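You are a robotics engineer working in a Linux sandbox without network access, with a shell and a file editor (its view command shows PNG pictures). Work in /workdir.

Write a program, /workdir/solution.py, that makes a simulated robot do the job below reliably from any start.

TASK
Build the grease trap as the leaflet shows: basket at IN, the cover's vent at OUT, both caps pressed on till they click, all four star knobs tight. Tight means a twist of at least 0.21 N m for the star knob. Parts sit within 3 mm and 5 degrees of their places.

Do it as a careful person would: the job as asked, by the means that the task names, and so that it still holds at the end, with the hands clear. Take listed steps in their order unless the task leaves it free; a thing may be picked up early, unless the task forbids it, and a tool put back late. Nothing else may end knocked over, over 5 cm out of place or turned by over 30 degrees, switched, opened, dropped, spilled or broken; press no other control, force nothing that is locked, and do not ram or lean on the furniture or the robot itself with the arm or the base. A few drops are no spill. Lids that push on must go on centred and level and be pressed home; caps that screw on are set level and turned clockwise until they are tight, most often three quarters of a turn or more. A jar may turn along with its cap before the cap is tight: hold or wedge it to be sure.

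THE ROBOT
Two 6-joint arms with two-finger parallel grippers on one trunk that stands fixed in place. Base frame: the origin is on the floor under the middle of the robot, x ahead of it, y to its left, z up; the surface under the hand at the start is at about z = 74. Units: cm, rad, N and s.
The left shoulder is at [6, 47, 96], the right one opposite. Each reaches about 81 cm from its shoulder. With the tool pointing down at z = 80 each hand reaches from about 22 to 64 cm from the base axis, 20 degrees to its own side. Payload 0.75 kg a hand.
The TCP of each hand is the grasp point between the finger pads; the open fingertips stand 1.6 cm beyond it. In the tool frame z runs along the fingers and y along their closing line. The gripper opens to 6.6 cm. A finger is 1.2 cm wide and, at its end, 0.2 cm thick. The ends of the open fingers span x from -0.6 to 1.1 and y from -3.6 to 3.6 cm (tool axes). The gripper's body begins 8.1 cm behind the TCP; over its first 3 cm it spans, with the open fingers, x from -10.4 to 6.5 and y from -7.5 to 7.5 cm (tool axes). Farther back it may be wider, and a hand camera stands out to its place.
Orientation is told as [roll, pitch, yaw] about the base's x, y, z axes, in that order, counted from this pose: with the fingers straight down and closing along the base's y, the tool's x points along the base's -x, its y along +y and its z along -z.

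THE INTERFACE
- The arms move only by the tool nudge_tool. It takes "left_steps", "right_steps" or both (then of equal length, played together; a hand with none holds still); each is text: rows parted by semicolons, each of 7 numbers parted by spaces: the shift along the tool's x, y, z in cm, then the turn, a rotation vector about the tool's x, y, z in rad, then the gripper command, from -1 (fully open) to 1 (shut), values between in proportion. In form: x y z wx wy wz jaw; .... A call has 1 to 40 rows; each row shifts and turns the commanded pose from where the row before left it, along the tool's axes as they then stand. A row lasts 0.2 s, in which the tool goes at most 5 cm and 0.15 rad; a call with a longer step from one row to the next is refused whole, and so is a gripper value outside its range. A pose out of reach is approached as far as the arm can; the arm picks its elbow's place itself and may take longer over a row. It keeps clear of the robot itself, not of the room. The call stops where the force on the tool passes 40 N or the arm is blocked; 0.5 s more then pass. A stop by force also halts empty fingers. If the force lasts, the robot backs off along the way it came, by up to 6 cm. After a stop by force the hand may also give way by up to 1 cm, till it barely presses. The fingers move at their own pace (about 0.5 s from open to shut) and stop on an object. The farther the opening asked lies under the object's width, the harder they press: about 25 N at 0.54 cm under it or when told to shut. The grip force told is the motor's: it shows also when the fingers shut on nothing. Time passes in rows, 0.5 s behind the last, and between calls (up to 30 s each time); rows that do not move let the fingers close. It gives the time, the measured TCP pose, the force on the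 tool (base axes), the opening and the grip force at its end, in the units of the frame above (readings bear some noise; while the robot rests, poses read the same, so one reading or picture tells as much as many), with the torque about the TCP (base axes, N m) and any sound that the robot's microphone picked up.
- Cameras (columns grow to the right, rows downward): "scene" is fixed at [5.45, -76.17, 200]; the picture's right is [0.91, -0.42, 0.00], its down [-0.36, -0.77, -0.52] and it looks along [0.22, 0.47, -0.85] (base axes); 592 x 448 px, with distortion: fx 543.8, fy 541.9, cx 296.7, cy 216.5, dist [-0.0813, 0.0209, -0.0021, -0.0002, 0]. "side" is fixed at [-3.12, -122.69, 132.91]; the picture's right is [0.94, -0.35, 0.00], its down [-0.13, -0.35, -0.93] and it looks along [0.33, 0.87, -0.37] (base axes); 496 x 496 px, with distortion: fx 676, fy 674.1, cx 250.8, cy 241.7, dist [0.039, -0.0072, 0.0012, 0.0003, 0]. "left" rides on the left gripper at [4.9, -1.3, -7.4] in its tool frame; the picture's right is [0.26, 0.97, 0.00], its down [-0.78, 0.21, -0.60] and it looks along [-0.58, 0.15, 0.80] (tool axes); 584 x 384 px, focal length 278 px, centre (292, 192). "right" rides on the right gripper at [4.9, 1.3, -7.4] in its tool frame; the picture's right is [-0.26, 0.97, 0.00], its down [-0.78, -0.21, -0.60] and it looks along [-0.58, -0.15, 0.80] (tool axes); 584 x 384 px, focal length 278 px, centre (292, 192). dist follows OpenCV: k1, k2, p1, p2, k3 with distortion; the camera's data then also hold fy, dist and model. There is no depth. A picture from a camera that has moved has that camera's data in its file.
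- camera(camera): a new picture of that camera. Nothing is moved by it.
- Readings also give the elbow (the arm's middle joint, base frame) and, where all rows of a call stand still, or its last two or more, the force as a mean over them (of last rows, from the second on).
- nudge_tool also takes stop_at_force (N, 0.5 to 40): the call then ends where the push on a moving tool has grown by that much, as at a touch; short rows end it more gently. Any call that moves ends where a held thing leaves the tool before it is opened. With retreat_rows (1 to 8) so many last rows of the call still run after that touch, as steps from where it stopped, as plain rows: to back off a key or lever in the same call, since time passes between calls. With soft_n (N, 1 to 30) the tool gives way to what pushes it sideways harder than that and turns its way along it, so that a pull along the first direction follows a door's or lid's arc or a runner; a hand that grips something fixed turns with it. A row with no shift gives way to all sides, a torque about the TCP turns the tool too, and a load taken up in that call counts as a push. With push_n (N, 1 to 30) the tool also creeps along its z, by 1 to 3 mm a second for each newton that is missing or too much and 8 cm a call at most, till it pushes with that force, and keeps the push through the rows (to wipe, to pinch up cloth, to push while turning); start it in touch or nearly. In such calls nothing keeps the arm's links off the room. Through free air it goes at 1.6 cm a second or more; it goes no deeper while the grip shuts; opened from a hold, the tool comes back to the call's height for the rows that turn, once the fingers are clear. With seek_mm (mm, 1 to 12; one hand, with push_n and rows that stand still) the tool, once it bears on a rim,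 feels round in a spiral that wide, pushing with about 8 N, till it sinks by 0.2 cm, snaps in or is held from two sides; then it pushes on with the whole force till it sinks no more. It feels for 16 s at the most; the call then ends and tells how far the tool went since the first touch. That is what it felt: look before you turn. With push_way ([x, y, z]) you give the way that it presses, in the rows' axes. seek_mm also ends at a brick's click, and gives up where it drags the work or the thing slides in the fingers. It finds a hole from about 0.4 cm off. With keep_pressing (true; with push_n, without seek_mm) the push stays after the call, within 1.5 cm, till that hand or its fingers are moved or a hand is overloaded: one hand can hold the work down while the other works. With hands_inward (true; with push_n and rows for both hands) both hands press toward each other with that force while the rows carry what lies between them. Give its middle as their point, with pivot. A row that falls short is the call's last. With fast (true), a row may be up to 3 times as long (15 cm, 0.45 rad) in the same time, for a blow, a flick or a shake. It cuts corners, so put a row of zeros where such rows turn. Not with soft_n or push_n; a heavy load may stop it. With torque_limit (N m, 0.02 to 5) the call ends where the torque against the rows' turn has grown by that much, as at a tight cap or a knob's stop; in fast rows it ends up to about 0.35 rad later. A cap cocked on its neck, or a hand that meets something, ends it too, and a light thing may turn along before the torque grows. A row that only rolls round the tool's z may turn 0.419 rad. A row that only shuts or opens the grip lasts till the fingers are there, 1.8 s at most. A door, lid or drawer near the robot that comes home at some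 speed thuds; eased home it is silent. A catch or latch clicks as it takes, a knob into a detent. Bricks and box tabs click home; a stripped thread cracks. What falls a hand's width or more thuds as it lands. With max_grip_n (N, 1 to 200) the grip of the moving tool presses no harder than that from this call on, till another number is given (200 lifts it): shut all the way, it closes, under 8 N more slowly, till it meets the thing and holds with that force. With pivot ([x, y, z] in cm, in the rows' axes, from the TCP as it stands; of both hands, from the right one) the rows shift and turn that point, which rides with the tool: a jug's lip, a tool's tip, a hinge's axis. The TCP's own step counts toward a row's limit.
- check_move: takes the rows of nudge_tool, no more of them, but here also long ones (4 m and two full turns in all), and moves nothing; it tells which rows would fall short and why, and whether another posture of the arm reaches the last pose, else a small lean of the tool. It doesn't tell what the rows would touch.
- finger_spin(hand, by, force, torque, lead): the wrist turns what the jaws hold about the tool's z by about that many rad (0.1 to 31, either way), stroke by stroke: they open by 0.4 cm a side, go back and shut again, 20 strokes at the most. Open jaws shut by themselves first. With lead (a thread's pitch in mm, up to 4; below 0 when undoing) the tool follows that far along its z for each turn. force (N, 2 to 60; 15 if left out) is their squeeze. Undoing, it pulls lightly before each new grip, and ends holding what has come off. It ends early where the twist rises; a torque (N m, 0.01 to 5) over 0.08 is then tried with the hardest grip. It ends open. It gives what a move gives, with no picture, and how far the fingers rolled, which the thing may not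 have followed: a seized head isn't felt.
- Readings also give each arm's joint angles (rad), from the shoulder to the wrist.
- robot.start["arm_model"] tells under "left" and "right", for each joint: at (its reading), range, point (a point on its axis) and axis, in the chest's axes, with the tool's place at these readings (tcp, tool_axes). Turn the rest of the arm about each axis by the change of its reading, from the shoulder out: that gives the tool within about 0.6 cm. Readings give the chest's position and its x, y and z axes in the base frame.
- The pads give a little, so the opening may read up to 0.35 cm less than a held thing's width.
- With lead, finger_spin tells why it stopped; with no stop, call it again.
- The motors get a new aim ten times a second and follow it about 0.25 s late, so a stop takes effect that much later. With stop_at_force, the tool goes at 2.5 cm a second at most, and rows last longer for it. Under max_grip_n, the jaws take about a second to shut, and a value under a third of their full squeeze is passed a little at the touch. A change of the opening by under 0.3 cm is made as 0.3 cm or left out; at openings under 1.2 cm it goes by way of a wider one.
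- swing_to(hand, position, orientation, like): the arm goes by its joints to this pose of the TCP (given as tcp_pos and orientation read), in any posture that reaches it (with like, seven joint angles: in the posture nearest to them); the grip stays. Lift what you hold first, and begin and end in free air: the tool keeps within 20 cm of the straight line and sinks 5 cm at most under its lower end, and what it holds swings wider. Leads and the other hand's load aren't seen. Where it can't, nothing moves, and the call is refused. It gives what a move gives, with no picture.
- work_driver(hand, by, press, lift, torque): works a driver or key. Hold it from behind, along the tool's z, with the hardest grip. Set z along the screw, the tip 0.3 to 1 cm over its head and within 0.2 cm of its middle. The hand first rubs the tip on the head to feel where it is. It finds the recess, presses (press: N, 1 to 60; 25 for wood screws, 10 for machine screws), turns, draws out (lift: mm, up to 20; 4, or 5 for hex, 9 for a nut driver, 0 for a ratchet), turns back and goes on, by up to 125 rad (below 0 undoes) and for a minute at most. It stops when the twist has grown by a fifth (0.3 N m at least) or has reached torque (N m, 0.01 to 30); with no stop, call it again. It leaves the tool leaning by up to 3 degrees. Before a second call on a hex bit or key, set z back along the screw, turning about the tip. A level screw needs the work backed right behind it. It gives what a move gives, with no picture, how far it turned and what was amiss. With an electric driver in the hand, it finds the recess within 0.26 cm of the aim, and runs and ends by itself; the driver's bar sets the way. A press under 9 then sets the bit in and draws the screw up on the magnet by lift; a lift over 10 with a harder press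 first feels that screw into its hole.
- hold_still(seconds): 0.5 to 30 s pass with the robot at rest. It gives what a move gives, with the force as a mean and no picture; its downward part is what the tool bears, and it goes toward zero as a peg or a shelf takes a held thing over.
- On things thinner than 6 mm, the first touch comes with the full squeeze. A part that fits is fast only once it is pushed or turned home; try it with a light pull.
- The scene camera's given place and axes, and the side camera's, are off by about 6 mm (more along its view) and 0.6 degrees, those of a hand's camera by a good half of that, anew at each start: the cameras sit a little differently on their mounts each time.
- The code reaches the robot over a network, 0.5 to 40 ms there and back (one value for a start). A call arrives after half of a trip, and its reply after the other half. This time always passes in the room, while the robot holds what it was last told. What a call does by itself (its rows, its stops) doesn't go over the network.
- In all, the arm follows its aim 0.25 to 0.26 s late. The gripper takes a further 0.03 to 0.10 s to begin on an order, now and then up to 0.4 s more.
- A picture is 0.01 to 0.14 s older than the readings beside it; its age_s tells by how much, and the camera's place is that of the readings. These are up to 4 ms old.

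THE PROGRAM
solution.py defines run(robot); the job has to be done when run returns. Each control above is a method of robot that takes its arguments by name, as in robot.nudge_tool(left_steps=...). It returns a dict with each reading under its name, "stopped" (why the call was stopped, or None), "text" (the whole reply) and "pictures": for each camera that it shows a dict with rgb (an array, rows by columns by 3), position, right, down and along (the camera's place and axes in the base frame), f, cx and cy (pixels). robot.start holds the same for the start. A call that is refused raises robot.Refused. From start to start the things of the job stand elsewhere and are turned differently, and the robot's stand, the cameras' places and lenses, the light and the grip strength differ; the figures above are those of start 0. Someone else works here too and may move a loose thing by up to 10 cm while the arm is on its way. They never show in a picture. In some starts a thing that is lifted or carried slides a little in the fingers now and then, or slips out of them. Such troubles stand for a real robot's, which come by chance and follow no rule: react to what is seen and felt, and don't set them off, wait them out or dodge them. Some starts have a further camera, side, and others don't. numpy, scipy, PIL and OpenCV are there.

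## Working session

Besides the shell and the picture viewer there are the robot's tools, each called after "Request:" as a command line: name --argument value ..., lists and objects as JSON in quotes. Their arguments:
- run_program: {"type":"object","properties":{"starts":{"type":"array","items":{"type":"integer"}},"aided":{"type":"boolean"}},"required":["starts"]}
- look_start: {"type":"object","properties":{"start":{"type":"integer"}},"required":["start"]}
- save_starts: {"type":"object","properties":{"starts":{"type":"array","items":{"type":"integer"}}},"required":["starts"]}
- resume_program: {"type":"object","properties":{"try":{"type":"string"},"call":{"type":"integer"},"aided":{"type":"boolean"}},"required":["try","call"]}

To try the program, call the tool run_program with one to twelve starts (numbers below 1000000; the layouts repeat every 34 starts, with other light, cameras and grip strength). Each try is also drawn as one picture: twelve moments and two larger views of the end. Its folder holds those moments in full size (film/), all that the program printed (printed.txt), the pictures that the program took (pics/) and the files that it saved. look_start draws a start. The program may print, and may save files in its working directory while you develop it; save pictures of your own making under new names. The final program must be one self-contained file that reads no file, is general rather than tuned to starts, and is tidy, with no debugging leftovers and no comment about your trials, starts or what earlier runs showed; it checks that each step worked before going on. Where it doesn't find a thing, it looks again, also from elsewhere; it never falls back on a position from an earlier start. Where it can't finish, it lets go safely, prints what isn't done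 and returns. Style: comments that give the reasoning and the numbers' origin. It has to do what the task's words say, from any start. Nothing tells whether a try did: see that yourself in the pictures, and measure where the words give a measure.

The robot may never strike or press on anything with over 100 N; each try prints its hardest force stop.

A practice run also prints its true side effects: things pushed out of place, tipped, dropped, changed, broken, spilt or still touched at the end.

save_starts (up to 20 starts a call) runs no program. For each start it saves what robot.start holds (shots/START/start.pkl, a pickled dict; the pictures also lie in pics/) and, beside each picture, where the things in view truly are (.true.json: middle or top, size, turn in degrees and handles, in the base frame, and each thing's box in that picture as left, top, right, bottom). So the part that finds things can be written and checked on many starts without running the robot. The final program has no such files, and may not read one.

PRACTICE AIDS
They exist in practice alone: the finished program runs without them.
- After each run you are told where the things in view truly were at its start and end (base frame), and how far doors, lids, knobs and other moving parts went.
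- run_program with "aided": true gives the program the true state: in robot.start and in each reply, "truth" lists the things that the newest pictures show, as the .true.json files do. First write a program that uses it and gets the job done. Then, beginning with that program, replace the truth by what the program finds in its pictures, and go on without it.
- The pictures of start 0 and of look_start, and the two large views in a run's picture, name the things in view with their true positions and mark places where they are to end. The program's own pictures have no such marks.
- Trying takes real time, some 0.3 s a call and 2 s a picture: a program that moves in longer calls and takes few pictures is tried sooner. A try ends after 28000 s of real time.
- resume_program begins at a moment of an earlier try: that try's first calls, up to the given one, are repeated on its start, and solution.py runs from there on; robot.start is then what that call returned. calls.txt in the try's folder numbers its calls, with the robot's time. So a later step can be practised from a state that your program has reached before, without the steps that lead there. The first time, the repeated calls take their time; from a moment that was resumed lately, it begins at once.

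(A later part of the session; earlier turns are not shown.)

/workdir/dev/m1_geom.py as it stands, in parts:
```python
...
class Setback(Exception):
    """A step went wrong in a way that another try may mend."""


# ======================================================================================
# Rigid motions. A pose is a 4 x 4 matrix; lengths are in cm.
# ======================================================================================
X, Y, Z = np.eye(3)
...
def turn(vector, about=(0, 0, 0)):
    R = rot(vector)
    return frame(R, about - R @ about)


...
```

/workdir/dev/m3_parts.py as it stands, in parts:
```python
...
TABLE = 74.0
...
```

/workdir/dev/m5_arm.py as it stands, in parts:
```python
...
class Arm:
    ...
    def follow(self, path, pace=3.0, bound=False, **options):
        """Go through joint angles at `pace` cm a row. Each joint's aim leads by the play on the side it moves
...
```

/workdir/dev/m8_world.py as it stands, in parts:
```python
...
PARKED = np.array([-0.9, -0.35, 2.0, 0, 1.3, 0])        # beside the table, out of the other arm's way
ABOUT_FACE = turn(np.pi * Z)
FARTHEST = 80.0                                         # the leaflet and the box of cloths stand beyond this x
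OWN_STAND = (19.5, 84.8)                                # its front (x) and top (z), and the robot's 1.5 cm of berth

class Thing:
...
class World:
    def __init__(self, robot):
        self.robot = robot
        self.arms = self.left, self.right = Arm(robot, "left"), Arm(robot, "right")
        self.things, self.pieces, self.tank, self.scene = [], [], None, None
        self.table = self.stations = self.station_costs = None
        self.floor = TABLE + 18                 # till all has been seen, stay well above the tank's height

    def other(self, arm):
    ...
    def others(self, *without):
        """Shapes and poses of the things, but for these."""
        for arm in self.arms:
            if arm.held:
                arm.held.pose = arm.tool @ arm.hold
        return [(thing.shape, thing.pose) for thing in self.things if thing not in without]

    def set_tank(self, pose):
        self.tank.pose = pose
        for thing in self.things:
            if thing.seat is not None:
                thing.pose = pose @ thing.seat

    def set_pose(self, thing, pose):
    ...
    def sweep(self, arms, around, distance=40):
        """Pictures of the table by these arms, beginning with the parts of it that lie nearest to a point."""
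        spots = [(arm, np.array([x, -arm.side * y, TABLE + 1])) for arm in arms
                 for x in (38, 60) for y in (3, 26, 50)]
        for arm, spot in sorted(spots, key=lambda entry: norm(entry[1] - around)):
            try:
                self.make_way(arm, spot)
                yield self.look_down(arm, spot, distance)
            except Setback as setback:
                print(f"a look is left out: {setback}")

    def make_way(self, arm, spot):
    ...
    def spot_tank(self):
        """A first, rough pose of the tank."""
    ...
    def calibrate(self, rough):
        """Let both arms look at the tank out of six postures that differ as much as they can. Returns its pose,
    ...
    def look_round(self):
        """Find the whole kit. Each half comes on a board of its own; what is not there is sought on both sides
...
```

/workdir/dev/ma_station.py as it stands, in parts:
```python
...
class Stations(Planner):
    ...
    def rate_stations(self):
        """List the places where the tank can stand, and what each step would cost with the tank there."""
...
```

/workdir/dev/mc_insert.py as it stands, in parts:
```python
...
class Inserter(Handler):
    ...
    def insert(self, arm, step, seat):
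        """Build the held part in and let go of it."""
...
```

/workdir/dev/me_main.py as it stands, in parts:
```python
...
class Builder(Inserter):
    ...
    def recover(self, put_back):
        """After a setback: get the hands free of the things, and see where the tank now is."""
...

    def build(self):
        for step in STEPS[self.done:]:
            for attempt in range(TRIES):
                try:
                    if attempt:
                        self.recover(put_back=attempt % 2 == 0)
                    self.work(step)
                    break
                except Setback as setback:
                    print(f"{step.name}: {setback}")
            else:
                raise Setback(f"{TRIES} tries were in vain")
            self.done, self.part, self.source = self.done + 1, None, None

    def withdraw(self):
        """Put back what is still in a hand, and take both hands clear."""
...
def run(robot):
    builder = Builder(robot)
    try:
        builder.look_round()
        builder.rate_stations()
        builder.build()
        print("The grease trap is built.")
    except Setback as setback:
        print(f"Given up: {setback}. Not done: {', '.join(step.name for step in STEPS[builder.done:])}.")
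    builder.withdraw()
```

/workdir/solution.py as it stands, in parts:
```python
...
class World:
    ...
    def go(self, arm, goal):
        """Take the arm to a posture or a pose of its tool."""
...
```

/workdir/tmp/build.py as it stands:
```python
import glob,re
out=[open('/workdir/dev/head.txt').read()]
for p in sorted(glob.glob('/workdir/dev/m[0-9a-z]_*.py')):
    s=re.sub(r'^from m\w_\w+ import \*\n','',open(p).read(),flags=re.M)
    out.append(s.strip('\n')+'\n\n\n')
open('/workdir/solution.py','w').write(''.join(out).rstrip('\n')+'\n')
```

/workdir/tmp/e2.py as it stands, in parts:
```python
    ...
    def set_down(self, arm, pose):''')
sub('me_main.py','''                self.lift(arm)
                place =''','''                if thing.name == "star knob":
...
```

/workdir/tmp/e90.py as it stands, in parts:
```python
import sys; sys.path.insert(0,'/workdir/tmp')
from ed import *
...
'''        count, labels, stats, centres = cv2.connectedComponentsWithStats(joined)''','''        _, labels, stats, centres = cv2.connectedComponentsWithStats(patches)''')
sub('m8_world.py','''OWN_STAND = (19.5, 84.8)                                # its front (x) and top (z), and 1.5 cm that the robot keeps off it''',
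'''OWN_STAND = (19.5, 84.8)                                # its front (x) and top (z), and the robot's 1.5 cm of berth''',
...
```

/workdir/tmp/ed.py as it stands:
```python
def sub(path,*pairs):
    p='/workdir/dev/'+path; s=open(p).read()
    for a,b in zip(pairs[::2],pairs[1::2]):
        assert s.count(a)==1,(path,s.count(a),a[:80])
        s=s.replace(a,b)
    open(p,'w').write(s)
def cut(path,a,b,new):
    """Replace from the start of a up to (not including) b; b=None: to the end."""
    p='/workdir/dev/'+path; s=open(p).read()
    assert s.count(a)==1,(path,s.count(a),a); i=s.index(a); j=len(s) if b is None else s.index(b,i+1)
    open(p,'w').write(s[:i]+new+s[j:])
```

```bash
cd /workdir; cat > tmp/e91.py <<'E'
import sys; sys.path.insert(0,'/workdir/tmp')
from ed import *
sub('m1_geom.py','''    """A step went wrong in a way that another try may mend."""
''','''    """A step went wrong in a way that another try may mend."""


# A picture that shows nothing, or a choice among no candidates, comes up as one of the latter two.
MISHAPS = (Setback, ValueError, IndexError)
''')
sub('m8_world.py','''        self.floor = TABLE + 18                 # till all has been seen, stay well above the tank's height
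''','''        self.floor = OVER_ALL                   # the height that the arms keep above
''',
'''ABOUT_FACE = turn(np.pi * Z)
''','''ABOUT_FACE = turn(np.pi * Z)
OVER_ALL = TABLE + 18                                   # till all has been seen, stay well above the tank's height
''',
'''        for arm in self.arms:
            arm.follow(np.linspace(arm.q, PARKED, 12)[1:], pace=4.5)
        pose = self.spot_tank()
        for _ in range(3):
            pose, sound = self.calibrate(pose)
            if sound:
                break
        else:
            raise Setback("the pictures of the tank do not agree")
        self.tank = Thing("tank", pose)
''','''        self.things, self.floor = [], OVER_ALL
        for arm in self.arms:
            arm.follow(np.linspace(arm.q, PARKED, 12)[1:], pace=4.5)
        pose = self.spot_tank()
        for _ in range(3):
            pose, sound = self.calibrate(pose)
            if sound:
                break
        else:
            raise Setback("the pictures of the tank do not agree")
        self.tank = Thing("tank", pose)
''')
sub('me_main.py','''    def build(self):
''','''    def prepare(self):
        """Find the kit and rate the stations; if anything is amiss, begin anew."""
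        for _ in range(3):
            try:
                self.look_round()
                return self.rate_stations()
            except MISHAPS as mishap:
                print(f"looking round: {mishap}")
                self.withdraw()
        raise Setback("the kit is not made out")

    def build(self):
''',
'''                except Setback as setback:
                    print(f"{step.name}: {setback}")
''','''                except MISHAPS as mishap:
                    print(f"{step.name}: {mishap}")
''',
'''            except Setback as setback:
                print(f"the {arm.name} arm stays where it is: {setback}")
''','''            except MISHAPS as mishap:
                print(f"the {arm.name} arm stays where it is: {mishap}")
''',
'''        builder.look_round()
        builder.rate_stations()
        builder.build()
''','''        builder.prepare()
        builder.build()
''')
E
python tmp/e91.py; sed -n '/def withdraw/,$p' dev/me_main.py
```

```text
    def withdraw(self):
        """Put back what is still in a hand, and take both hands clear."""
        for arm in self.arms:
            try:
                if arm.held:
                    self.recover(put_back=True)
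                self.go(arm, PARKED)
            except MISHAPS as mishap:
                print(f"the {arm.name} arm stays where it is: {mishap}")


def run(robot):
    builder = Builder(robot)
    try:
        builder.prepare()
        builder.build()
        print("The grease trap is built.")
    except Setback as setback:
        print(f"Given up: {setback}. Not done: {', '.join(step.name for step in STEPS[builder.done:])}.")
    builder.withdraw()
```

```bash
cd /workdir; cat > tmp/e92.py <<'E'
import sys; sys.path.insert(0,'/workdir/tmp')
from ed import *
cut('me_main.py','''        for arm in self.arms:
            try:
                if arm.held:
                    self.recover(put_back=True)''','''

def run(robot)''','''        for arm in self.arms:
            for _ in range(3):
                try:
                    if arm.held:
                        self.recover(put_back=True)
                    self.go(arm, PARKED)
                    break
                except MISHAPS as mishap:
                    print(f"withdrawing the {arm.name} arm: {mishap}")
''')
E
python tmp/e92.py; python tmp/build.py; awk 'length>120' solution.py; wc solution.py; export OMP_NUM_THREADS=1; time python -c "import solution"; tail -32 solution.py; cp solution.py tmp/sol_v2.py
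```

```text
  2644  17951 142098 solution.py
                    if attempt:
                        self.recover(put_back=attempt % 2 == 0)
                    self.work(step)
                    break
                except MISHAPS as mishap:
                    print(f"{step.name}: {mishap}")
            else:
                raise Setback(f"{TRIES} tries were in vain")
            self.done, self.part, self.source = self.done + 1, None, None

    def withdraw(self):
        """Put back what is still in a hand, and take both hands clear."""
        for arm in self.arms:
            for _ in range(3):
                try:
                    if arm.held:
                        self.recover(put_back=True)
                    self.go(arm, PARKED)
                    break
                except MISHAPS as mishap:
                    print(f"withdrawing the {arm.name} arm: {mishap}")


def run(robot):
    builder = Builder(robot)
    try:
        builder.prepare()
        builder.build()
        print("The grease trap is built.")
    except Setback as setback:
        print(f"Given up: {setback}. Not done: {', '.join(step.name for step in STEPS[builder.done:])}.")
    builder.withdraw()
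real	0m1.684s
user	0m1.393s
sys	0m0.128s
```

Request:
run_program --starts '[222,223,224,225,226,227,228,229,230,231,232,233]'

```text
start 222: the program ran to its end; ended at 2433 s after 1135 calls; force stops 0; side effects: none; picture: runs/047_start222/film.png
truly, at the start (base frame, cm): grease trap tank middle [43.2, 2.7, 81.2], turned 113.0 degrees; strainer basket middle [62.0, -38.9, 80.6], turned -134.0 degrees; weir plate middle [52.5, -18.4, 80.9], turned -90.0 degrees; scum plate middle [52.5, -25.6, 80.9], turned -90.0 degrees; weir plate middle [52.5, -22.0, 80.9], turned -90.0 degrees; scum plate middle [52.5, -29.2, 80.9], turned -90.0 degrees; inlet pipe middle [36.0, -20.9, 79.2], turned -90.0 degrees; outlet tee middle [35.4, -30.5, 77.7], turned -4.0 degrees; grease trap cover middle [57.7, 35.3, 76.8], turned 168.0 degrees; rodding cap middle [30.5, 31.4, 75.9], turned -104.0 degrees; star knob middle [37.5, 46.0, 75.6], turned 180.0 degrees; star knob middle [35.5, 52.5, 74.8], turned -59.0 degrees; star knob middle [37.0, 38.2, 75.6], turned -34.0 degrees; star knob middle [31.3, 39.4, 75.6], turned 180.0 degrees; vent cap middle [34.5, 24.0, 75.6], turned 180.0 degrees; lid board middle [45.0, 35.0, 74.4], turned -90.0 degrees
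truly, at the end (base frame, cm): grease trap tank middle [39.1, 5.5, 81.2], turned -4.0 degrees; strainer basket middle [30.5, 6.2, 80.3], turned 175.0 degrees; weir plate middle [35.0, 5.8, 80.5], turned 176.0 degrees; scum plate middle [43.8, 5.1, 80.5], turned 176.0 degrees; weir plate middle [40.9, 5.3, 80.5], turned 176.0 degrees; scum plate middle [38.0, 5.6, 80.5], turned 176.0 degrees; inlet pipe middle [26.2, 6.5, 83.6], turned 176.0 degrees; outlet tee middle [50.7, 4.6, 81.2], turned -4.0 degrees; grease trap cover middle [39.0, 5.6, 89.0], turned -4.0 degrees; rodding cap middle [48.6, 4.7, 85.4], turned -124.0 degrees; star knob middle [49.7, 13.6, 88.3], turned 104.0 degrees; star knob middle [48.3, -4.1, 88.3], turned 172.0 degrees; star knob middle [29.8, 15.1, 88.3], turned 24.0 degrees; star knob middle [28.4, -2.6, 88.3], turned 174.0 degrees; vent cap middle [48.6, 4.9, 88.7], turned -19.0 degrees
star knob: the star knob is no longer where it was
The grease trap is built.

start 223: the program ran to its end; ended at 2508 s after 1185 calls; force stops 0; side effects: none; picture: runs/047_start223/film.png
truly, at the start (base frame, cm): grease trap tank middle [49.7, -3.7, 81.2], turned -1.0 degrees; strainer basket middle [70.8, -43.4, 80.7], turned -169.0 degrees; weir plate middle [61.6, -23.7, 80.9], turned -85.0 degrees; scum plate middle [62.2, -30.9, 80.9], turned -85.0 degrees; weir plate middle [61.9, -27.3, 80.9], turned -85.0 degrees; scum plate middle [62.5, -34.5, 80.9], turned -85.0 degrees; inlet pipe middle [45.3, -27.5, 79.2], turned -85.0 degrees; outlet tee middle [47.6, -35.6, 77.6], turned 139.0 degrees; grease trap cover middle [69.8, 32.7, 76.8], turned 171.0 degrees; rodding cap middle [45.9, 23.7, 75.9], turned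 -177.0 degrees; star knob middle [53.8, 48.6, 74.8], turned -11.0 degrees; star knob middle [47.5, 47.5, 74.8], turned 97.0 degrees; star knob middle [47.5, 34.4, 75.6], turned 180.0 degrees; star knob middle [41.3, 34.4, 75.6], turned 180.0 degrees; vent cap middle [46.3, 15.2, 75.3], turned 66.0 degrees; lid board middle [55.0, 30.0, 74.4], turned -90.0 degrees
truly, at the end (base frame, cm): grease trap tank middle [44.5, -7.0, 81.2], turned 101.0 degrees; strainer basket middle [46.1, -15.5, 80.3], turned 101.0 degrees; weir plate middle [44.2, -5.2, 80.5], turned 101.0 degrees; scum plate middle [43.7, -2.4, 80.5], turned 101.0 degrees; weir plate middle [45.2, -11.0, 80.5], turned 101.0 degrees; scum plate middle [44.8, -8.1, 80.5], turned 101.0 degrees; inlet pipe middle [47.0, -19.7, 83.6], turned 101.0 degrees; outlet tee middle [42.3, 4.5, 81.2], turned 101.0 degrees; grease trap cover middle [44.6, -7.0, 89.0], turned 101.0 degrees; rodding cap middle [42.7, 2.4, 85.4], turned -20.0 degrees; star knob middle [37.6, -18.5, 88.3], turned 40.0 degrees; star knob middle [51.4, 4.4, 88.3], turned -5.0 degrees; star knob middle [33.9, 1.1, 88.3], turned 98.0 degrees; star knob middle [55.1, -15.2, 88.3], turned 158.0 degrees; vent cap middle [42.8, 2.5, 88.7], turned 45.0 degrees
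weir plate: the right arm does not reach that far
weir plate: as it is held, the weir plate does not reach its place
star knob: the right arm has not got where it was sent
The grease trap is built.

start 224: the program ran to its end; ended at 2326 s after 1080 calls; force stops 0; side effects: none; picture: runs/047_start224/film.png
truly, at the start (base frame, cm): grease trap tank middle [52.5, -4.2, 81.2], turned 25.0 degrees; strainer basket middle [61.2, -52.0, 79.9], turned -85.0 degrees; weir plate middle [57.5, -23.4, 80.9], turned -90.0 degrees; scum plate middle [57.5, -30.6, 80.9], turned -90.0 degrees; weir plate middle [57.5, -27.0, 80.9], turned -90.0 degrees; scum plate middle [57.5, -34.2, 80.9], turned -90.0 degrees; inlet pipe middle [41.0, -25.9, 79.2], turned -90.0 degrees; outlet tee middle [40.7, -50.4, 76.8], turned 143.0 degrees; grease trap cover middle [53.2, 31.3, 76.8], turned -87.0 degrees; rodding cap middle [34.9, 22.8, 75.9], turned 169.0 degrees; star knob middle [40.1, 49.0, 74.8], turned -88.0 degrees; star knob middle [34.6, 43.0, 75.6], turned -44.0 degrees; star knob middle [40.0, 35.0, 75.6], turned -177.0 degrees; star knob middle [35.2, 35.9, 75.6], turned -118.0 degrees; vent cap middle [38.4, 15.6, 75.3], turned -131.0 degrees; lid board middle [47.7, 31.0, 74.4], turned -87.0 degrees
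truly, at the end (base frame, cm): grease trap tank middle [42.0, -3.8, 81.2], turned 126.0 degrees; strainer basket middle [47.0, -10.7, 80.3], turned 127.0 degrees; weir plate middle [44.3, -7.1, 80.5], turned 127.0 degrees; scum plate middle [39.1, 0.0, 80.5], turned 126.0 degrees; weir plate middle [40.8, -2.4, 80.5], turned 126.0 degrees; scum plate middle [42.6, -4.7, 80.5], turned 126.0 degrees; inlet pipe middle [49.6, -14.1, 83.6], turned 126.0 degrees; outlet tee middle [35.0, 5.7, 81.2], turned 127.0 degrees; grease trap cover middle [42.1, -3.8, 89.0], turned 126.0 degrees; rodding cap middle [36.3, 4.0, 85.4], turned -52.0 degrees; star knob middle [40.7, -17.1, 88.3], turned -55.0 degrees; star knob middle [55.1, -6.5, 88.3], turned 63.0 degrees; star knob middle [28.9, -1.0, 88.3], turned 94.0 degrees; star knob middle [43.2, 9.6, 88.3], turned -178.0 degrees; vent cap middle [36.4, 3.9, 88.7], turned 165.0 degrees
The grease trap is built.

start 225: the program ran to its end; ended at 2418 s after 1084 calls; force stops 0; side effects: none; picture: runs/047_start225/film.png
truly, at the start (base frame, cm): grease trap tank middle [52.8, -0.4, 81.2], turned 176.0 degrees; strainer basket middle [68.0, -45.7, 80.4], turned 140.0 degrees; weir plate middle [55.7, -23.0, 80.9], turned -89.0 degrees; scum plate middle [55.9, -30.2, 80.9], turned -89.0 degrees; weir plate middle [55.8, -26.6, 80.9], turned -89.0 degrees; scum plate middle [55.9, -33.8, 80.9], turned -89.0 degrees; inlet pipe middle [39.2, -25.9, 79.2], turned -89.0 degrees; outlet tee middle [52.0, -39.6, 77.7], turned 12.0 degrees; grease trap cover middle [60.0, 30.1, 76.8], turned -64.0 degrees; rodding cap middle [34.6, 25.0, 75.9], turned 105.0 degrees; star knob middle [41.0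, 48.9, 74.8], turned -81.0 degrees; star knob middle [35.9, 39.0, 75.6], turned 75.0 degrees; star knob middle [42.5, 34.4, 75.6], turned 180.0 degrees; star knob middle [33.1, 31.2, 74.9], turned 57.0 degrees; vent cap middle [35.8, 17.5, 75.6], turned -47.0 degrees; lid board middle [50.0, 30.0, 74.4], turned -90.0 degrees
truly, at the end (base frame, cm): grease trap tank middle [45.2, -0.9, 81.2], turned 131.0 degrees; strainer basket middle [51.0, -7.3, 80.3], turned -48.0 degrees; weir plate middle [43.9, 0.4, 80.5], turned 132.0 degrees; scum plate middle [42.1, 2.5, 80.5], turned 132.0 degrees; weir plate middle [48.0, -4.0, 80.5], turned 132.0 degrees; scum plate middle [45.9, -1.8, 80.5], turned 132.0 degrees; inlet pipe middle [53.8, -10.6, 83.6], turned 132.0 degrees; outlet tee middle [37.5, 7.8, 81.2], turned 132.0 degrees; grease trap cover middle [45.2, -1.0, 89.0], turned 131.0 degrees; rodding cap middle [38.9, 6.3, 85.4], turned 56.0 degrees; star knob middle [45.2, -14.3, 88.3], turned 93.0 degrees; star knob middle [58.5, -2.5, 88.3], turned -176.0 degrees; star knob middle [45.3, 12.4, 88.3], turned 130.0 degrees; star knob middle [31.9, 0.7, 88.3], turned -83.0 degrees; vent cap middle [38.9, 6.2, 88.7], turned 83.0 degrees
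outlet tee: the right arm was stopped: stopped in row 7 (right hand): the held thing left the tool; the commanded pose is now the measured one
The grease trap is built.

start 226: the program ran to its end; ended at 2234 s after 1012 calls; force stops 0; side effects: none; picture: runs/047_start226/film.png
truly, at the start (base frame, cm): grease trap tank middle [48.2, -8.2, 81.2], turned 25.0 degrees; strainer basket middle [55.3, -56.9, 80.3], turned -122.0 degrees; weir plate middle [52.5, -28.4, 80.9], turned -90.0 degrees; scum plate middle [52.5, -35.6, 80.9], turned -90.0 degrees; weir plate middle [52.5, -32.0, 80.9], turned -90.0 degrees; scum plate middle [52.5, -39.2, 80.9], turned -90.0 degrees; inlet pipe middle [36.0, -30.9, 79.2], turned -90.0 degrees; outlet tee middle [29.5, -42.1, 77.1], turned -167.0 degrees; grease trap cover middle [54.3, 24.4, 76.8], turned 60.0 degrees; rodding cap middle [33.8, 21.6, 75.9], turned 165.0 degrees; star knob middle [36.8, 35.5, 75.6], turned 179.0 degrees; star knob middle [36.1, 44.3, 74.8], turned -63.0 degrees; star knob middle [36.7, 28.9, 75.6], turned 179.0 degrees; star knob middle [31.2, 27.0, 75.6], turned -161.0 degrees; vent cap middle [34.2, 9.8, 75.3], turned 107.0 degrees; trap parts board middle [45.0, -38.9, 79.1], turned -90.0 degrees
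truly, at the end (base frame, cm): grease trap tank middle [40.2, -9.2, 81.2], turned 106.0 degrees; strainer basket middle [42.7, -17.4, 80.3], turned 106.0 degrees; weir plate middle [41.5, -13.1, 80.5], turned 106.0 degrees; scum plate middle [38.8, -4.7, 80.5], turned 106.0 degrees; weir plate middle [39.7, -7.5, 80.5], turned 106.0 degrees; scum plate middle [40.5, -10.2, 80.5], turned 106.0 degrees; inlet pipe middle [43.8, -21.6, 83.6], turned 106.0 degrees; outlet tee middle [37.0, 2.0, 81.2], turned 106.0 degrees; grease trap cover middle [40.4, -9.3, 89.0], turned 106.0 degrees; rodding cap middle [37.6, 0.0, 85.4], turned -30.0 degrees; star knob middle [34.5, -21.3, 88.3], turned -75.0 degrees; star knob middle [51.6, -16.4, 88.3], turned 11.0 degrees; star knob middle [46.0, 2.9, 88.3], turned 66.0 degrees; star knob middle [28.9, -2.1, 88.3], turned -139.0 degrees; vent cap middle [37.7, -0.1, 88.7], turned -147.0 degrees
The grease trap is built.

start 227: the program ran to its end; ended at 2557 s after 1145 calls; force stops 0; side effects: none; picture: runs/047_start227/film.png
truly, at the start (base frame, cm): grease trap tank middle [49.2, -8.7, 81.2], turned 21.0 degrees; strainer basket middle [57.2, -51.7, 80.7], turned -74.0 degrees; weir plate middle [57.5, -28.4, 80.9], turned -90.0 degrees; scum plate middle [57.5, -35.6, 80.9], turned -90.0 degrees; weir plate middle [57.5, -32.0, 80.9], turned -90.0 degrees; scum plate middle [57.5, -39.2, 80.9], turned -90.0 degrees; inlet pipe middle [41.0, -30.9, 79.2], turned -90.0 degrees; outlet tee middle [51.9, -62.0, 76.3], turned -148.0 degrees; grease trap cover middle [55.5, 25.0, 76.8], turned -90.0 degrees; rodding cap middle [37.5, 20.5, 75.9], turned 180.0 degrees; star knob middle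 [42.0, 38.5, 75.6], turned -171.0 degrees; star knob middle [34.5, 37.9, 75.6], turned -58.0 degrees; star knob middle [42.5, 29.4, 75.6], turned 180.0 degrees; star knob middle [37.7, 30.5, 75.6], turned -133.0 degrees; vent cap middle [35.2, 12.8, 75.6], turned -30.0 degrees; lid board middle [50.0, 25.0, 74.4], turned -90.0 degrees
truly, at the end (base frame, cm): grease trap tank middle [42.7, -6.4, 81.2], turned 112.0 degrees; strainer basket middle [45.8, -14.4, 80.3], turned 111.0 degrees; weir plate middle [42.1, -4.7, 80.5], turned 112.0 degrees; scum plate middle [41.0, -2.0, 80.5], turned 112.0 degrees; weir plate middle [44.1, -10.2, 80.5], turned 112.0 degrees; scum plate middle [43.1, -7.5, 80.5], turned 112.0 degrees; inlet pipe middle [47.5, -18.3, 83.6], turned 112.0 degrees; outlet tee middle [38.4, 4.4, 81.2], turned 112.0 degrees; grease trap cover middle [42.7, -6.5, 89.0], turned 112.0 degrees; rodding cap middle [39.2, 2.5, 85.4], turned -14.0 degrees; star knob middle [54.7, -12.5, 88.3], turned -78.0 degrees; star knob middle [38.1, -19.0, 88.3], turned 5.0 degrees; star knob middle [47.4, 6.1, 88.3], turned 78.0 degrees; star knob middle [30.8, -0.4, 88.3], turned 167.0 degrees; vent cap middle [39.1, 2.4, 88.7], turned -52.0 degrees
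The grease trap is built.

start 228: the program ran to its end; ended at 2307 s after 1051 calls; force stops 0; side effects: none; picture: runs/047_start228/film.png
truly, at the start (base frame, cm): grease trap tank middle [41.6, -8.0, 81.2], turned 169.0 degrees; strainer basket middle [48.6, -54.1, 80.4], turned -80.0 degrees; weir plate middle [52.5, -28.4, 80.9], turned -90.0 degrees; scum plate middle [52.5, -35.6, 80.9], turned -90.0 degrees; weir plate middle [52.5, -32.0, 80.9], turned -90.0 degrees; scum plate middle [52.5, -39.2, 80.9], turned -90.0 degrees; inlet pipe middle [36.0, -30.9, 79.2], turned -90.0 degrees; outlet tee middle [39.0, -38.5, 77.1], turned -99.0 degrees; grease trap cover middle [50.5, 25.0, 76.8], turned -90.0 degrees; rodding cap middle [30.5, 22.0, 75.9], turned 20.0 degrees; star knob middle [44.8, 43.8, 74.8], turned 63.0 degrees; star knob middle [31.3, 36.0, 75.6], turned 180.0 degrees; star knob middle [37.5, 29.4, 75.6], turned 180.0 degrees; star knob middle [29.1, 28.1, 75.6], turned -156.0 degrees; vent cap middle [30.0, 14.7, 75.6], turned 11.0 degrees; lid board middle [45.0, 25.0, 74.4], turned -90.0 degrees
truly, at the end (base frame, cm): grease trap tank middle [39.4, -6.6, 81.2], turned 123.0 degrees; strainer basket middle [44.2, -13.8, 80.3], turned -57.0 degrees; weir plate middle [41.7, -9.9, 80.5], turned -57.0 degrees; scum plate middle [37.0, -2.6, 80.5], turned -57.0 degrees; weir plate middle [38.5, -5.0, 80.5], turned -57.0 degrees; scum plate middle [40.1, -7.4, 80.5], turned -57.0 degrees; inlet pipe middle [46.5, -17.4, 83.6], turned -57.0 degrees; outlet tee middle [33.1, 3.2, 81.2], turned 123.0 degrees; grease trap cover middle [39.3, -6.6, 89.0], turned 123.0 degrees; rodding cap middle [34.2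, 1.5, 85.4], turned -111.0 degrees; star knob middle [41.4, 6.6, 88.3], turned -30.0 degrees; star knob middle [37.4, -19.8, 88.3], turned 90.0 degrees; star knob middle [52.3, -10.2, 88.3], turned -59.0 degrees; star knob middle [26.5, -3.1, 88.3], turned 148.0 degrees; vent cap middle [34.1, 1.5, 88.7], turned -65.0 degrees
scum plate: the scum plate sticks 10.8 cm over its seat
The grease trap is built.

start 229: the program ran to its end; ended at 2167 s after 968 calls; force stops 0; side effects: none; picture: runs/047_start229/film.png
truly, at the start (base frame, cm): grease trap tank middle [47.8, 9.1, 81.2], turned 87.0 degrees; strainer basket middle [51.1, -38.7, 80.5], turned -131.0 degrees; weir plate middle [52.5, -13.4, 80.9], turned -90.0 degrees; scum plate middle [52.5, -20.6, 80.9], turned -90.0 degrees; weir plate middle [52.5, -17.0, 80.9], turned -90.0 degrees; scum plate middle [52.5, -24.2, 80.9], turned -90.0 degrees; inlet pipe middle [36.0, -15.9, 79.2], turned -90.0 degrees; outlet tee middle [35.2, -24.1, 77.7], turned 132.0 degrees; grease trap cover middle [50.5, 40.0, 76.8], turned -90.0 degrees; rodding cap middle [35.4, 34.7, 75.9], turned 42.0 degrees; star knob middle [36.7, 58.2, 74.8], turned -141.0 degrees; star knob middle [28.8, 56.9, 74.8], turned -48.0 degrees; star knob middle [37.5, 44.4, 75.6], turned 180.0 degrees; star knob middle [32.8, 44.5, 75.6], turned 43.0 degrees; vent cap middle [34.5, 29.0, 75.6], turned 180.0 degrees; trap parts board middle [45.0, -23.9, 79.1], turned -90.0 degrees
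truly, at the end (base frame, cm): grease trap tank middle [38.9, 6.9, 81.2], turned -178.0 degrees; strainer basket middle [47.5, 7.1, 80.3], turned -178.0 degrees; weir plate middle [37.1, 6.7, 80.5], turned -178.0 degrees; scum plate middle [34.2, 6.7, 80.5], turned -178.0 degrees; weir plate middle [43.0, 6.9, 80.5], turned -178.0 degrees; scum plate middle [40.0, 6.8, 80.5], turned -178.0 degrees; inlet pipe middle [51.7, 7.3, 83.6], turned -178.0 degrees; outlet tee middle [27.2, 6.5, 81.2], turned -179.0 degrees; grease trap cover middle [38.9, 6.9, 89.0], turned -178.0 degrees; rodding cap middle [29.3, 6.5, 85.4], turned 55.0 degrees; star knob middle [29.2, -2.3, 88.3], turned -35.0 degrees; star knob middle [28.7, 15.5, 88.3], turned 177.0 degrees; star knob middle [49.2, -1.7, 88.3], turned 31.0 degrees; star knob middle [48.7, 16.1, 88.3], turned -121.0 degrees; vent cap middle [29.3, 6.7, 88.7], turned 149.0 degrees
The grease trap is built.

start 230: the program ran to its end; ended at 1979 s after 906 calls; force stops 0; side effects: none; picture: runs/047_start230/film.png
truly, at the start (base frame, cm): grease trap tank middle [49.2, -0.6, 81.2], turned 13.0 degrees; strainer basket middle [58.6, -41.0, 80.7], turned -153.0 degrees; weir plate middle [51.1, -18.7, 80.9], turned -92.0 degrees; scum plate middle [50.9, -25.9, 80.9], turned -92.0 degrees; weir plate middle [51.0, -22.3, 80.9], turned -92.0 degrees; scum plate middle [50.7, -29.5, 80.9], turned -92.0 degrees; inlet pipe middle [34.5, -20.6, 79.2], turned -92.0 degrees; outlet tee middle [33.6, -32.1, 80.4], turned -119.0 degrees; grease trap cover middle [52.2, 39.1, 76.8], turned -88.0 degrees; rodding cap middle [34.9, 30.5, 75.9], turned -43.0 degrees; star knob middle [37.0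, 54.6, 74.8], turned 141.0 degrees; star knob middle [30.0, 54.2, 74.8], turned -113.0 degrees; star knob middle [37.9, 40.8, 75.6], turned -179.0 degrees; star knob middle [31.7, 40.8, 75.6], turned -179.0 degrees; vent cap middle [37.9, 24.7, 75.6], turned 99.0 degrees; trap parts board middle [43.3, -28.9, 79.1], turned -92.0 degrees
truly, at the end (base frame, cm): grease trap tank middle [37.7, 1.7, 81.2], turned 90.0 degrees; strainer basket middle [37.6, -6.9, 80.3], turned 90.0 degrees; weir plate middle [37.6, -2.3, 80.5], turned 90.0 degrees; scum plate middle [37.7, 6.5, 80.5], turned 90.0 degrees; weir plate middle [37.7, 3.6, 80.5], turned 90.0 degrees; scum plate middle [37.7, 0.6, 80.5], turned 90.0 degrees; inlet pipe middle [37.7, -11.1, 83.6], turned 90.0 degrees; outlet tee middle [37.7, 13.4, 81.2], turned 91.0 degrees; grease trap cover middle [37.6, 1.6, 89.0], turned 90.0 degrees; rodding cap middle [37.7, 11.3, 85.4], turned 104.0 degrees; star knob middle [46.6, 11.8, 88.3], turned 28.0 degrees; star knob middle [46.6, -8.2, 88.3], turned -155.0 degrees; star knob middle [28.8, -8.3, 88.3], turned -120.0 degrees; star knob middle [28.8, 11.7, 88.3], turned 90.0 degrees; vent cap middle [37.6, 11.2, 88.7], turned 68.0 degrees
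The grease trap is built.

start 231: the program ran to its end; ended at 587 s after 217 calls; force stops 0; side effects: none; picture: runs/047_start231/film.png
truly, at the start (base frame, cm): grease trap tank middle [57.8, 2.7, 81.2], turned 111.0 degrees; strainer basket middle [60.3, -39.5, 80.7], turned 71.0 degrees; weir plate middle [64.1, -18.7, 80.9], turned -94.0 degrees; scum plate middle [63.6, -25.9, 80.9], turned -94.0 degrees; weir plate middle [63.9, -22.3, 80.9], turned -94.0 degrees; scum plate middle [63.3, -29.5, 80.9], turned -94.0 degrees; inlet pipe middle [47.5, -20.0, 79.2], turned -94.0 degrees; outlet tee middle [40.5, -36.9, 77.1], turned 152.0 degrees; grease trap cover middle [65.0, 36.0, 76.8], turned 1.0 degrees; rodding cap middle [42.5, 30.5, 75.9], turned 180.0 degrees; star knob middle [39.8, 54.6, 74.8], turned 146.0 degrees; star knob middle [41.3, 46.0, 75.6], turned 180.0 degrees; star knob middle [47.5, 39.4, 75.6], turned 180.0 degrees; star knob middle [39.2, 37.8, 75.6], turned -37.0 degrees; vent cap middle [44.5, 24.0, 75.6], turned 180.0 degrees; lid board middle [55.0, 35.0, 74.4], turned -90.0 degrees
truly, at the end (base frame, cm): grease trap tank middle [57.3, 3.5, 81.2], turned 50.0 degrees; strainer basket middle [60.3, -39.5, 80.7], turned 71.0 degrees; weir plate middle [64.1, -18.7, 80.9], turned -94.0 degrees; scum plate middle [63.6, -25.9, 80.9], turned -94.0 degrees; weir plate middle [63.9, -22.3, 80.9], turned -94.0 degrees; scum plate middle [63.3, -29.5, 80.9], turned -94.0 degrees; inlet pipe middle [47.5, -20.0, 79.2], turned -94.0 degrees; outlet tee middle [40.5, -36.9, 77.1], turned 152.0 degrees; grease trap cover middle [65.0, 36.0, 76.8], turned 1.0 degrees; rodding cap middle [42.5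, 30.5, 75.9], turned 180.0 degrees; star knob middle [39.8, 54.6, 74.8], turned 146.0 degrees; star knob middle [41.3, 46.0, 75.6], turned 180.0 degrees; star knob middle [47.5, 39.4, 75.6], turned 180.0 degrees; star knob middle [39.2, 37.8, 75.6], turned -37.0 degrees; vent cap middle [44.5, 24.0, 75.6], turned 180.0 degrees
basket: the tank is no longer where it was
basket: the tank is no longer where it was
basket: the tank is no longer where it was
basket: neither hand can draw the tank on
basket: neither hand can draw the tank on
basket: neither hand can draw the tank on
basket: neither hand can draw the tank on
basket: neither hand can draw the tank on
basket: neither hand can draw the tank on
Given up: 9 tries were in vain. Not done: basket, weir plate, scum plate, weir plate, scum plate, inlet pipe, outlet tee, rodding cap, cover, star knob, star knob, star knob, star knob, vent cap.

start 232: the program ran to its end; ended at 2195 s after 998 calls; force stops 0; side effects: none; picture: runs/047_start232/film.png
truly, at the start (base frame, cm): grease trap tank middle [46.0, -9.1, 81.2], turned 82.0 degrees; strainer basket middle [56.8, -47.1, 80.7], turned -139.0 degrees; weir plate middle [52.5, -28.4, 80.9], turned -90.0 degrees; scum plate middle [52.5, -35.6, 80.9], turned -90.0 degrees; weir plate middle [52.5, -32.0, 80.9], turned -90.0 degrees; scum plate middle [52.5, -39.2, 80.9], turned -90.0 degrees; inlet pipe middle [36.0, -30.9, 79.2], turned -90.0 degrees; outlet tee middle [40.1, -52.7, 77.1], turned -41.0 degrees; grease trap cover middle [50.5, 25.0, 76.8], turned -90.0 degrees; rodding cap middle [26.6, 19.1, 75.8], turned 91.0 degrees; star knob middle [45.1, 43.6, 74.8], turned 27.0 degrees; star knob middle [31.9, 37.9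, 75.6], turned -120.0 degrees; star knob middle [37.5, 29.4, 75.6], turned 180.0 degrees; star knob middle [31.3, 29.4, 75.6], turned 180.0 degrees; vent cap middle [34.5, 14.0, 75.6], turned 180.0 degrees; trap parts board middle [45.0, -38.9, 79.1], turned -90.0 degrees
truly, at the end (base frame, cm): grease trap tank middle [38.5, -7.0, 81.2], turned 125.0 degrees; strainer basket middle [43.5, -14.0, 80.3], turned -55.0 degrees; weir plate middle [40.9, -10.3, 80.5], turned -55.0 degrees; scum plate middle [35.8, -3.1, 80.5], turned 125.0 degrees; weir plate middle [37.5, -5.4, 80.5], turned -55.0 degrees; scum plate middle [39.2, -7.9, 80.5], turned -55.0 degrees; inlet pipe middle [45.9, -17.5, 83.6], turned -55.0 degrees; outlet tee middle [31.8, 2.6, 81.2], turned 125.0 degrees; grease trap cover middle [38.5, -7.0, 89.0], turned 125.0 degrees; rodding cap middle [33.0, 0.9, 85.4], turned -14.0 degrees; star knob middle [40.0, 6.3, 88.3], turned -114.0 degrees; star knob middle [51.5, -10.0, 88.3], turned 4.0 degrees; star knob middle [37.0, -20.3, 88.3], turned -26.0 degrees; star knob middle [25.4, -4.0, 88.3], turned 32.0 degrees; vent cap middle [33.0, 0.9, 88.7], turned 125.0 degrees
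weir plate: the weir plate did not come up
weir plate: no grasp reaches the weir plate and its place
star knob: the star knob is no longer where it was
The grease trap is built.

start 233: the program ran to its end; ended at 2121 s after 971 calls; force stops 0; side effects: none; picture: runs/047_start233/film.png
truly, at the start (base frame, cm): grease trap tank middle [43.8, -2.3, 81.2], turned 100.0 degrees; strainer basket middle [57.4, -48.1, 80.6], turned -120.0 degrees; weir plate middle [57.5, -23.4, 80.9], turned -90.0 degrees; scum plate middle [57.5, -30.6, 80.9], turned -90.0 degrees; weir plate middle [57.5, -27.0, 80.9], turned -90.0 degrees; scum plate middle [57.5, -34.2, 80.9], turned -90.0 degrees; inlet pipe middle [41.0, -25.9, 79.2], turned -90.0 degrees; outlet tee middle [33.3, -55.6, 76.3], turned -15.0 degrees; grease trap cover middle [55.5, 30.0, 76.8], turned -90.0 degrees; rodding cap middle [34.7, 21.5, 75.9], turned -4.0 degrees; star knob middle [45.3, 48.9, 74.8], turned -92.0 degrees; star knob middle [36.8, 49.1, 74.8], turned 45.0 degrees; star knob middle [42.5, 34.4, 75.6], turned 180.0 degrees; star knob middle [33.3, 32.8, 75.2], turned -116.0 degrees; vent cap middle [39.5, 19.0, 75.6], turned -180.0 degrees; lid board middle [50.0, 30.0, 74.4], turned -90.0 degrees
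truly, at the end (base frame, cm): grease trap tank middle [43.1, -3.6, 81.2], turned 121.0 degrees; strainer basket middle [47.7, -10.9, 80.3], turned -59.0 degrees; weir plate middle [45.3, -7.0, 80.5], turned -59.0 degrees; scum plate middle [40.8, 0.5, 80.5], turned -59.0 degrees; weir plate middle [42.3, -2.0, 80.5], turned -58.0 degrees; scum plate middle [43.8, -4.4, 80.5], turned -59.0 degrees; inlet pipe middle [49.9, -14.6, 83.6], turned -59.0 degrees; outlet tee middle [37.0, 6.4, 81.2], turned 121.0 degrees; grease trap cover middle [43.2, -3.6, 89.0], turned 121.0 degrees; rodding cap middle [38.1, 4.6, 85.4], turned -131.0 degrees; star knob middle [45.5, 9.6, 88.3], turned 58.0 degrees; star knob middle [40.7, -16.8, 88.3], turned -100.0 degrees; star knob middle [55.9, -7.5, 88.3], turned -65.0 degrees; star knob middle [30.3, 0.3, 88.3], turned 62.0 degrees; vent cap middle [38.2, 4.5, 88.7], turned 120.0 degrees
The grease trap is built.
```

View /workdir/runs/047_start231/film.png

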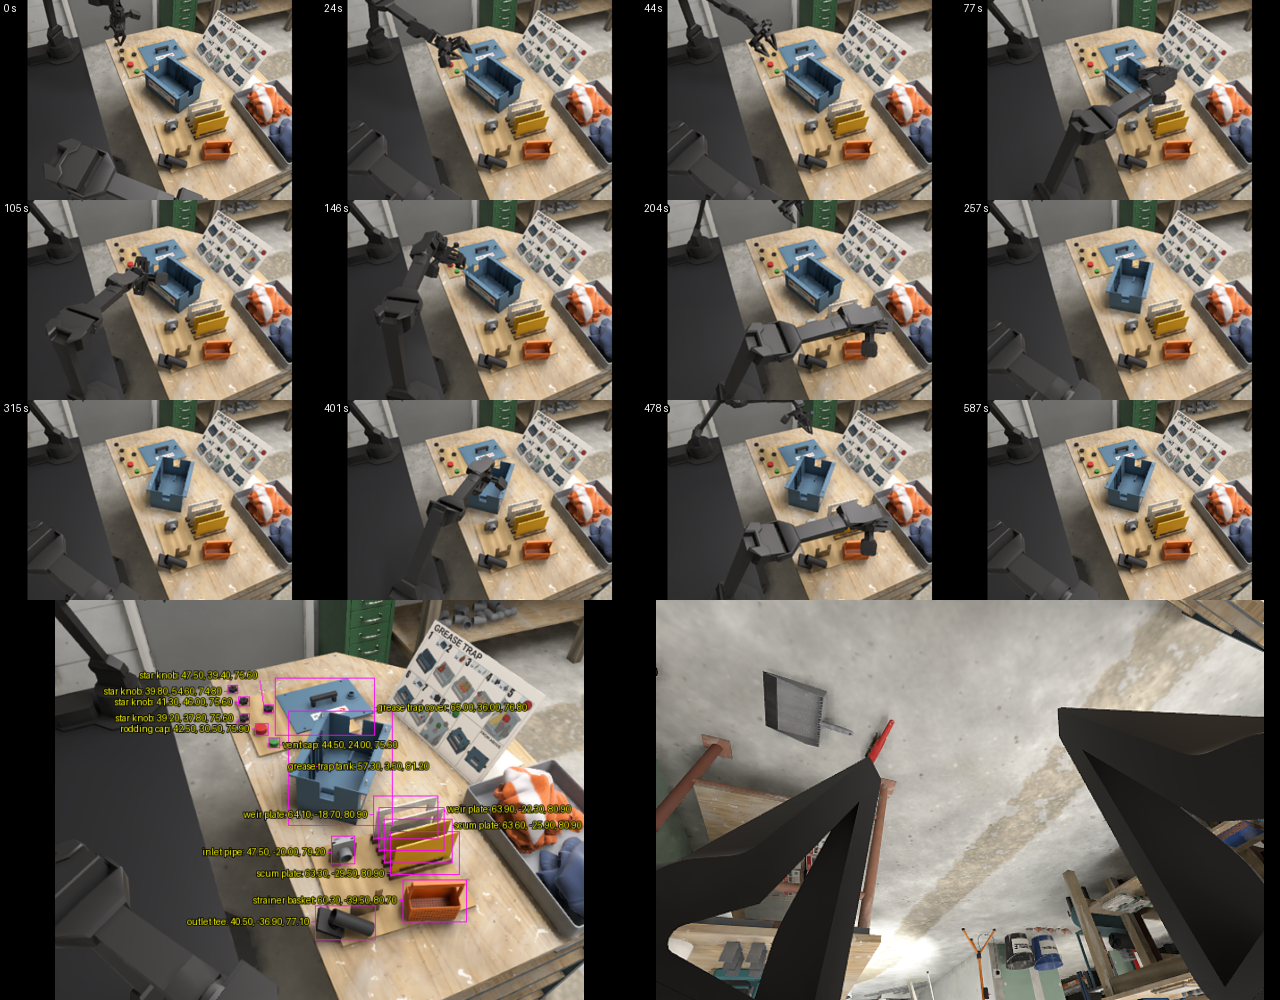

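```bash
cd /workdir; ls runs/047_start231 runs/047_start231/pics | head -30; cat tmp/pv.py; cut -c1-110 runs/047_start231/calls.txt | sed -n '50,130p'
```

```text
runs/047_start231:
calls.txt
film
film.png
pics
printed.txt
solution.py

runs/047_start231/pics:
000_left.json
000_left.png
000_right.json
000_right.png
000_scene.json
000_scene.png
000_side.json
000_side.png
004_scene.json
004_scene.png
008_left.json
008_left.png
013_left.json
013_left.png
018_left.json
018_left.png
022_left.json
022_left.png
025_left.json
025_left.png
028_left.json
import sys,glob,cv2,os,numpy as np
# pv.py run scale cols n[:x0,y0,x1,y1] ...
d=sorted(glob.glob('/workdir/runs/'+sys.argv[1]+'*'))[0]; s=float(sys.argv[2]); c=int(sys.argv[3]); ims=[]
for a in sys.argv[4:]:
    n,*crop=a.split(':'); p=glob.glob(f'{d}/pics/{int(n):03d}_*.png')[0]; im=cv2.imread(p)
    if crop: x0,y0,x1,y1=map(int,crop[0].split(',')); im=im[y0:y1,x0:x1]
    im=cv2.resize(im,None,fx=s,fy=s,interpolation=cv2.INTER_CUBIC); cv2.putText(im,os.path.basename(p)[:-4],(3,14),0,0.5,(0,0,255),1); ims.append(im)
h=max(i.shape[0] for i in ims); w=max(i.shape[1] for i in ims); out=np.zeros((h*((len(ims)-1)//c+1),w*c,3),np.uint8)
for k,i in enumerate(ims): out[k//c*h:k//c*h+i.shape[0],k%c*w:k%c*w+i.shape[1]]=i
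cv2.imwrite('/workdir/tmp/a.png',out)
50 163.0 s nudge_tool
51 165.5 s nudge_tool
52 165.5 s camera
53 170.1 s nudge_tool
54 170.1 s camera
55 172.7 s nudge_tool
56 172.7 s camera
57 204.3 s nudge_tool
58 204.3 s camera
59 208.4 s nudge_tool
60 208.4 s camera
61 213.5 s nudge_tool
62 215.4 s nudge_tool
63 215.4 s camera
64 219.6 s nudge_tool
65 219.6 s camera
66 221.9 s nudge_tool
67 224.6 s nudge_tool
68 224.6 s camera
69 226.8 s nudge_tool
70 228.5 s nudge_tool
71 229.4 s nudge_tool
72 230.3 s nudge_tool
73 231.2 s nudge_tool
74 232.8 s nudge_tool
75 237.3 s nudge_tool
76 238.2 s nudge_tool
77 239.8 s nudge_tool
78 241.7 s nudge_tool
79 247.0 s nudge_tool
80 247.0 s camera
81 251.6 s nudge_tool
82 251.6 s camera
83 257.3 s nudge_tool
84 265.2 s nudge_tool
85 265.2 s camera
86 267.0 s nudge_tool
87 268.2 s nudge_tool
88 270.1 s nudge_tool
89 278.0 s nudge_tool
90 283.2 s nudge_tool
91 283.2 s camera
92 287.3 s nudge_tool
93 287.3 s camera
94 291.9 s nudge_tool
95 291.9 s camera
96 296.1 s nudge_tool
97 296.1 s camera
98 301.6 s nudge_tool
99 304.5 s nudge_tool
100 304.5 s camera
101 308.6 s nudge_tool
102 308.6 s camera
103 314.9 s nudge_tool
104 320.7 s nudge_tool
105 320.7 s camera
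106 322.4 s nudge_tool
107 323.6 s nudge_tool
108 325.5 s nudge_tool
109 331.2 s nudge_tool
110 336.4 s nudge_tool
111 336.4 s camera
112 340.6 s nudge_tool
113 340.6 s camera
114 345.2 s nudge_tool
115 345.2 s camera
116 348.5 s nudge_tool
117 348.5 s camera
118 353.0 s nudge_tool
119 353.0 s camera
120 357.9 s nudge_tool
121 357.9 s camera
122 364.8 s nudge_tool
123 367.3 s nudge_tool
124 367.3 s camera
125 369.2 s nudge_tool
126 370.2 s nudge_tool
127 371.3 s nudge_tool
128 373.0 s nudge_tool
129 374.5 s nudge_tool
130 375.4 s nudge_tool
```

```bash
cd /workdir; python tmp/pv.py 047_start231 0.8 3 68 80 82 85 105 124; ls runs/047_start231/pics | grep png | tr '\n' ' '; cat dev/rp.py
```

```text
000_left.png 000_right.png 000_scene.png 000_side.png 004_scene.png 008_left.png 013_left.png 018_left.png 022_left.png 025_left.png 028_left.png 032_right.png 037_right.png 039_right.png 043_right.png 045_right.png 048_right.png 050_right.png 053_right.png 055_right.png 058_right.png 060_right.png 063_right.png 065_left.png 070_left.png 073_left.png 075_left.png 078_right.png 080_right.png 084_left.png 086_left.png 089_left.png 103_left.png 105_left.png 109_right.png 116_left.png 118_left.png 120_right.png 123_right.png 126_left.png 128_left.png 132_right.png 139_left.png 141_left.png 143_right.png 145_right.png 147_left.png 150_left.png 153_left.png 164_left.png 166_left.png 170_right.png 176_left.png 178_left.png 181_right.png 183_right.png 185_left.png 187_left.png 189_left.png 191_left.png 194_right.png 196_right.png 198_left.png 200_left.png 202_left.png 204_left.png 207_right.png 209_right.png 211_left.png 213_left.png 215_left.png 217_left.png 220_right.png 222_right.png 224_left.png 226_left.png 228_left.png 230_left.png 233_right.png 235_right.png 237_left.png 239_left.png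 241_left.png 243_left.png 245_right.png 248_right.png 250_left.png 252_left.png """Replay of recorded fits."""
import glob,json,pickle,os,time
from me_main import *
from show import overlay,sheet
from dbg import fmt,stp,NM
np.set_printoptions(precision=2,suppress=True,linewidth=200)
class Run:
    def __init__(s,run):
        s.d=sorted(glob.glob(f'/workdir/runs/{run}*'))[0]; s.fits=[]; f=open(s.d+'/fits.pkl','rb')
        try:
            while 1:
                d=pickle.load(f)
                if 'new' in d: SHAPES[d['new']]=d['shape']
                else: s.fits.append(SimpleNamespace(**d))
        except EOFError: pass
        s.pics=sorted((p for p in glob.glob(s.d+'/pics/*.png') if not os.path.basename(p).startswith('000_')),key=lambda p:int(os.path.basename(p).split('_')[0]))
        if not os.path.exists(s.d+'/first_call') or int(open(s.d+'/first_call').read()): s.pics=s.pics[1:] if len(s.pics)>max(v[0] for f in s.fits for v in f.views) else s.pics
    def view(s,k,pose,free):
        p=s.pics[k-1]; d=json.load(open(p[:-4]+'.json')); d['rgb']=cv2.imread(p)[:,:,::-1]
        v=View(d,pose); v.free=cv2.imdecode(free,0)>0; v.arm=SimpleNamespace(calibrated=True); v.cast=s.cast(os.path.basename(p).split('_')[1][:-4]); return v
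    def cast(s,cam):
        p=f"{s.d}/pics/000_{cam}.png"; c=s.__dict__.setdefault('casts',{})
        if cam=='scene' or not os.path.exists(p): return np.zeros(3)
        if cam not in c:
            j=json.load(open(p[:-4]+'.json')); j['rgb']=cv2.imread(p)[:,:,::-1]; k=1 if cam=='right' else -1
            m=frame(np.c_[[-0.26*k,0.97,0],[-0.78,-0.21*k,-0.6],[-0.58,-0.15*k,0.8]],[4.9,1.3*k,-7.4]); m[:3,:3]=rot(rotvec(m))
            c[cam]=colour_cast(View(j,m),6.6)
        return c[cam]
    def get(s,f): return SHAPES[f.name],f.T,f.cov,[s.view(*v) for v in f.views],[(SHAPES[n],p) for n,p in f.others if n]
def true_pose(f):
    t=[t for t in f.truth if t['name']==NM.get(f.name,f.name)]; m=apply(f.res[0] if f.res else f.T,SHAPES[f.name].middle)
    return min(t,key=lambda t:norm(m-t['centre'])) if t else None
if __name__=='__main__':
    # rp.py run scale cols call[.index][:crop]...   (no call: list)
    import sys; R=Run(sys.argv[1]); ims=[]
    for a in sys.argv[4:]:
        a,*crop=a.split(':'); n,*k=a.split('.'); F=[f for f in R.fits if f.n==int(n)]
        for j,f in enumerate(F): print(n,j,f.by,f.name,len(f.views),f.res and (fmt(f.res[0]),round(f.res[1],2),f.res[2]))
        f=F[int(k[0]) if k else -1]; sh,T,cov,views,others=R.get(f)
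        for v in views:
            im=overlay(v,[(sh,f.res[0] if f.res else T)],float(sys.argv[2]),crop and list(map(int,crop[0].split(','))),tag=a,others=others); ims.append(im)
    if os.path.exists('/workdir/tmp/a.png'): os.remove('/workdir/tmp/a.png')
    sheet(ims,int(sys.argv[3]))Traceback (most recent call last):
  File "/workdir/tmp/pv.py", line 5, in <module>
    n,*crop=a.split(':'); p=glob.glob(f'{d}/pics/{int(n):03d}_*.png')[0]; im=cv2.imread(p)
                            ~~~~~~~~~~~~~~~~~~~~~~~~~~~~~~~~~~~~~~~~~^^^
IndexError: list index out of range
```

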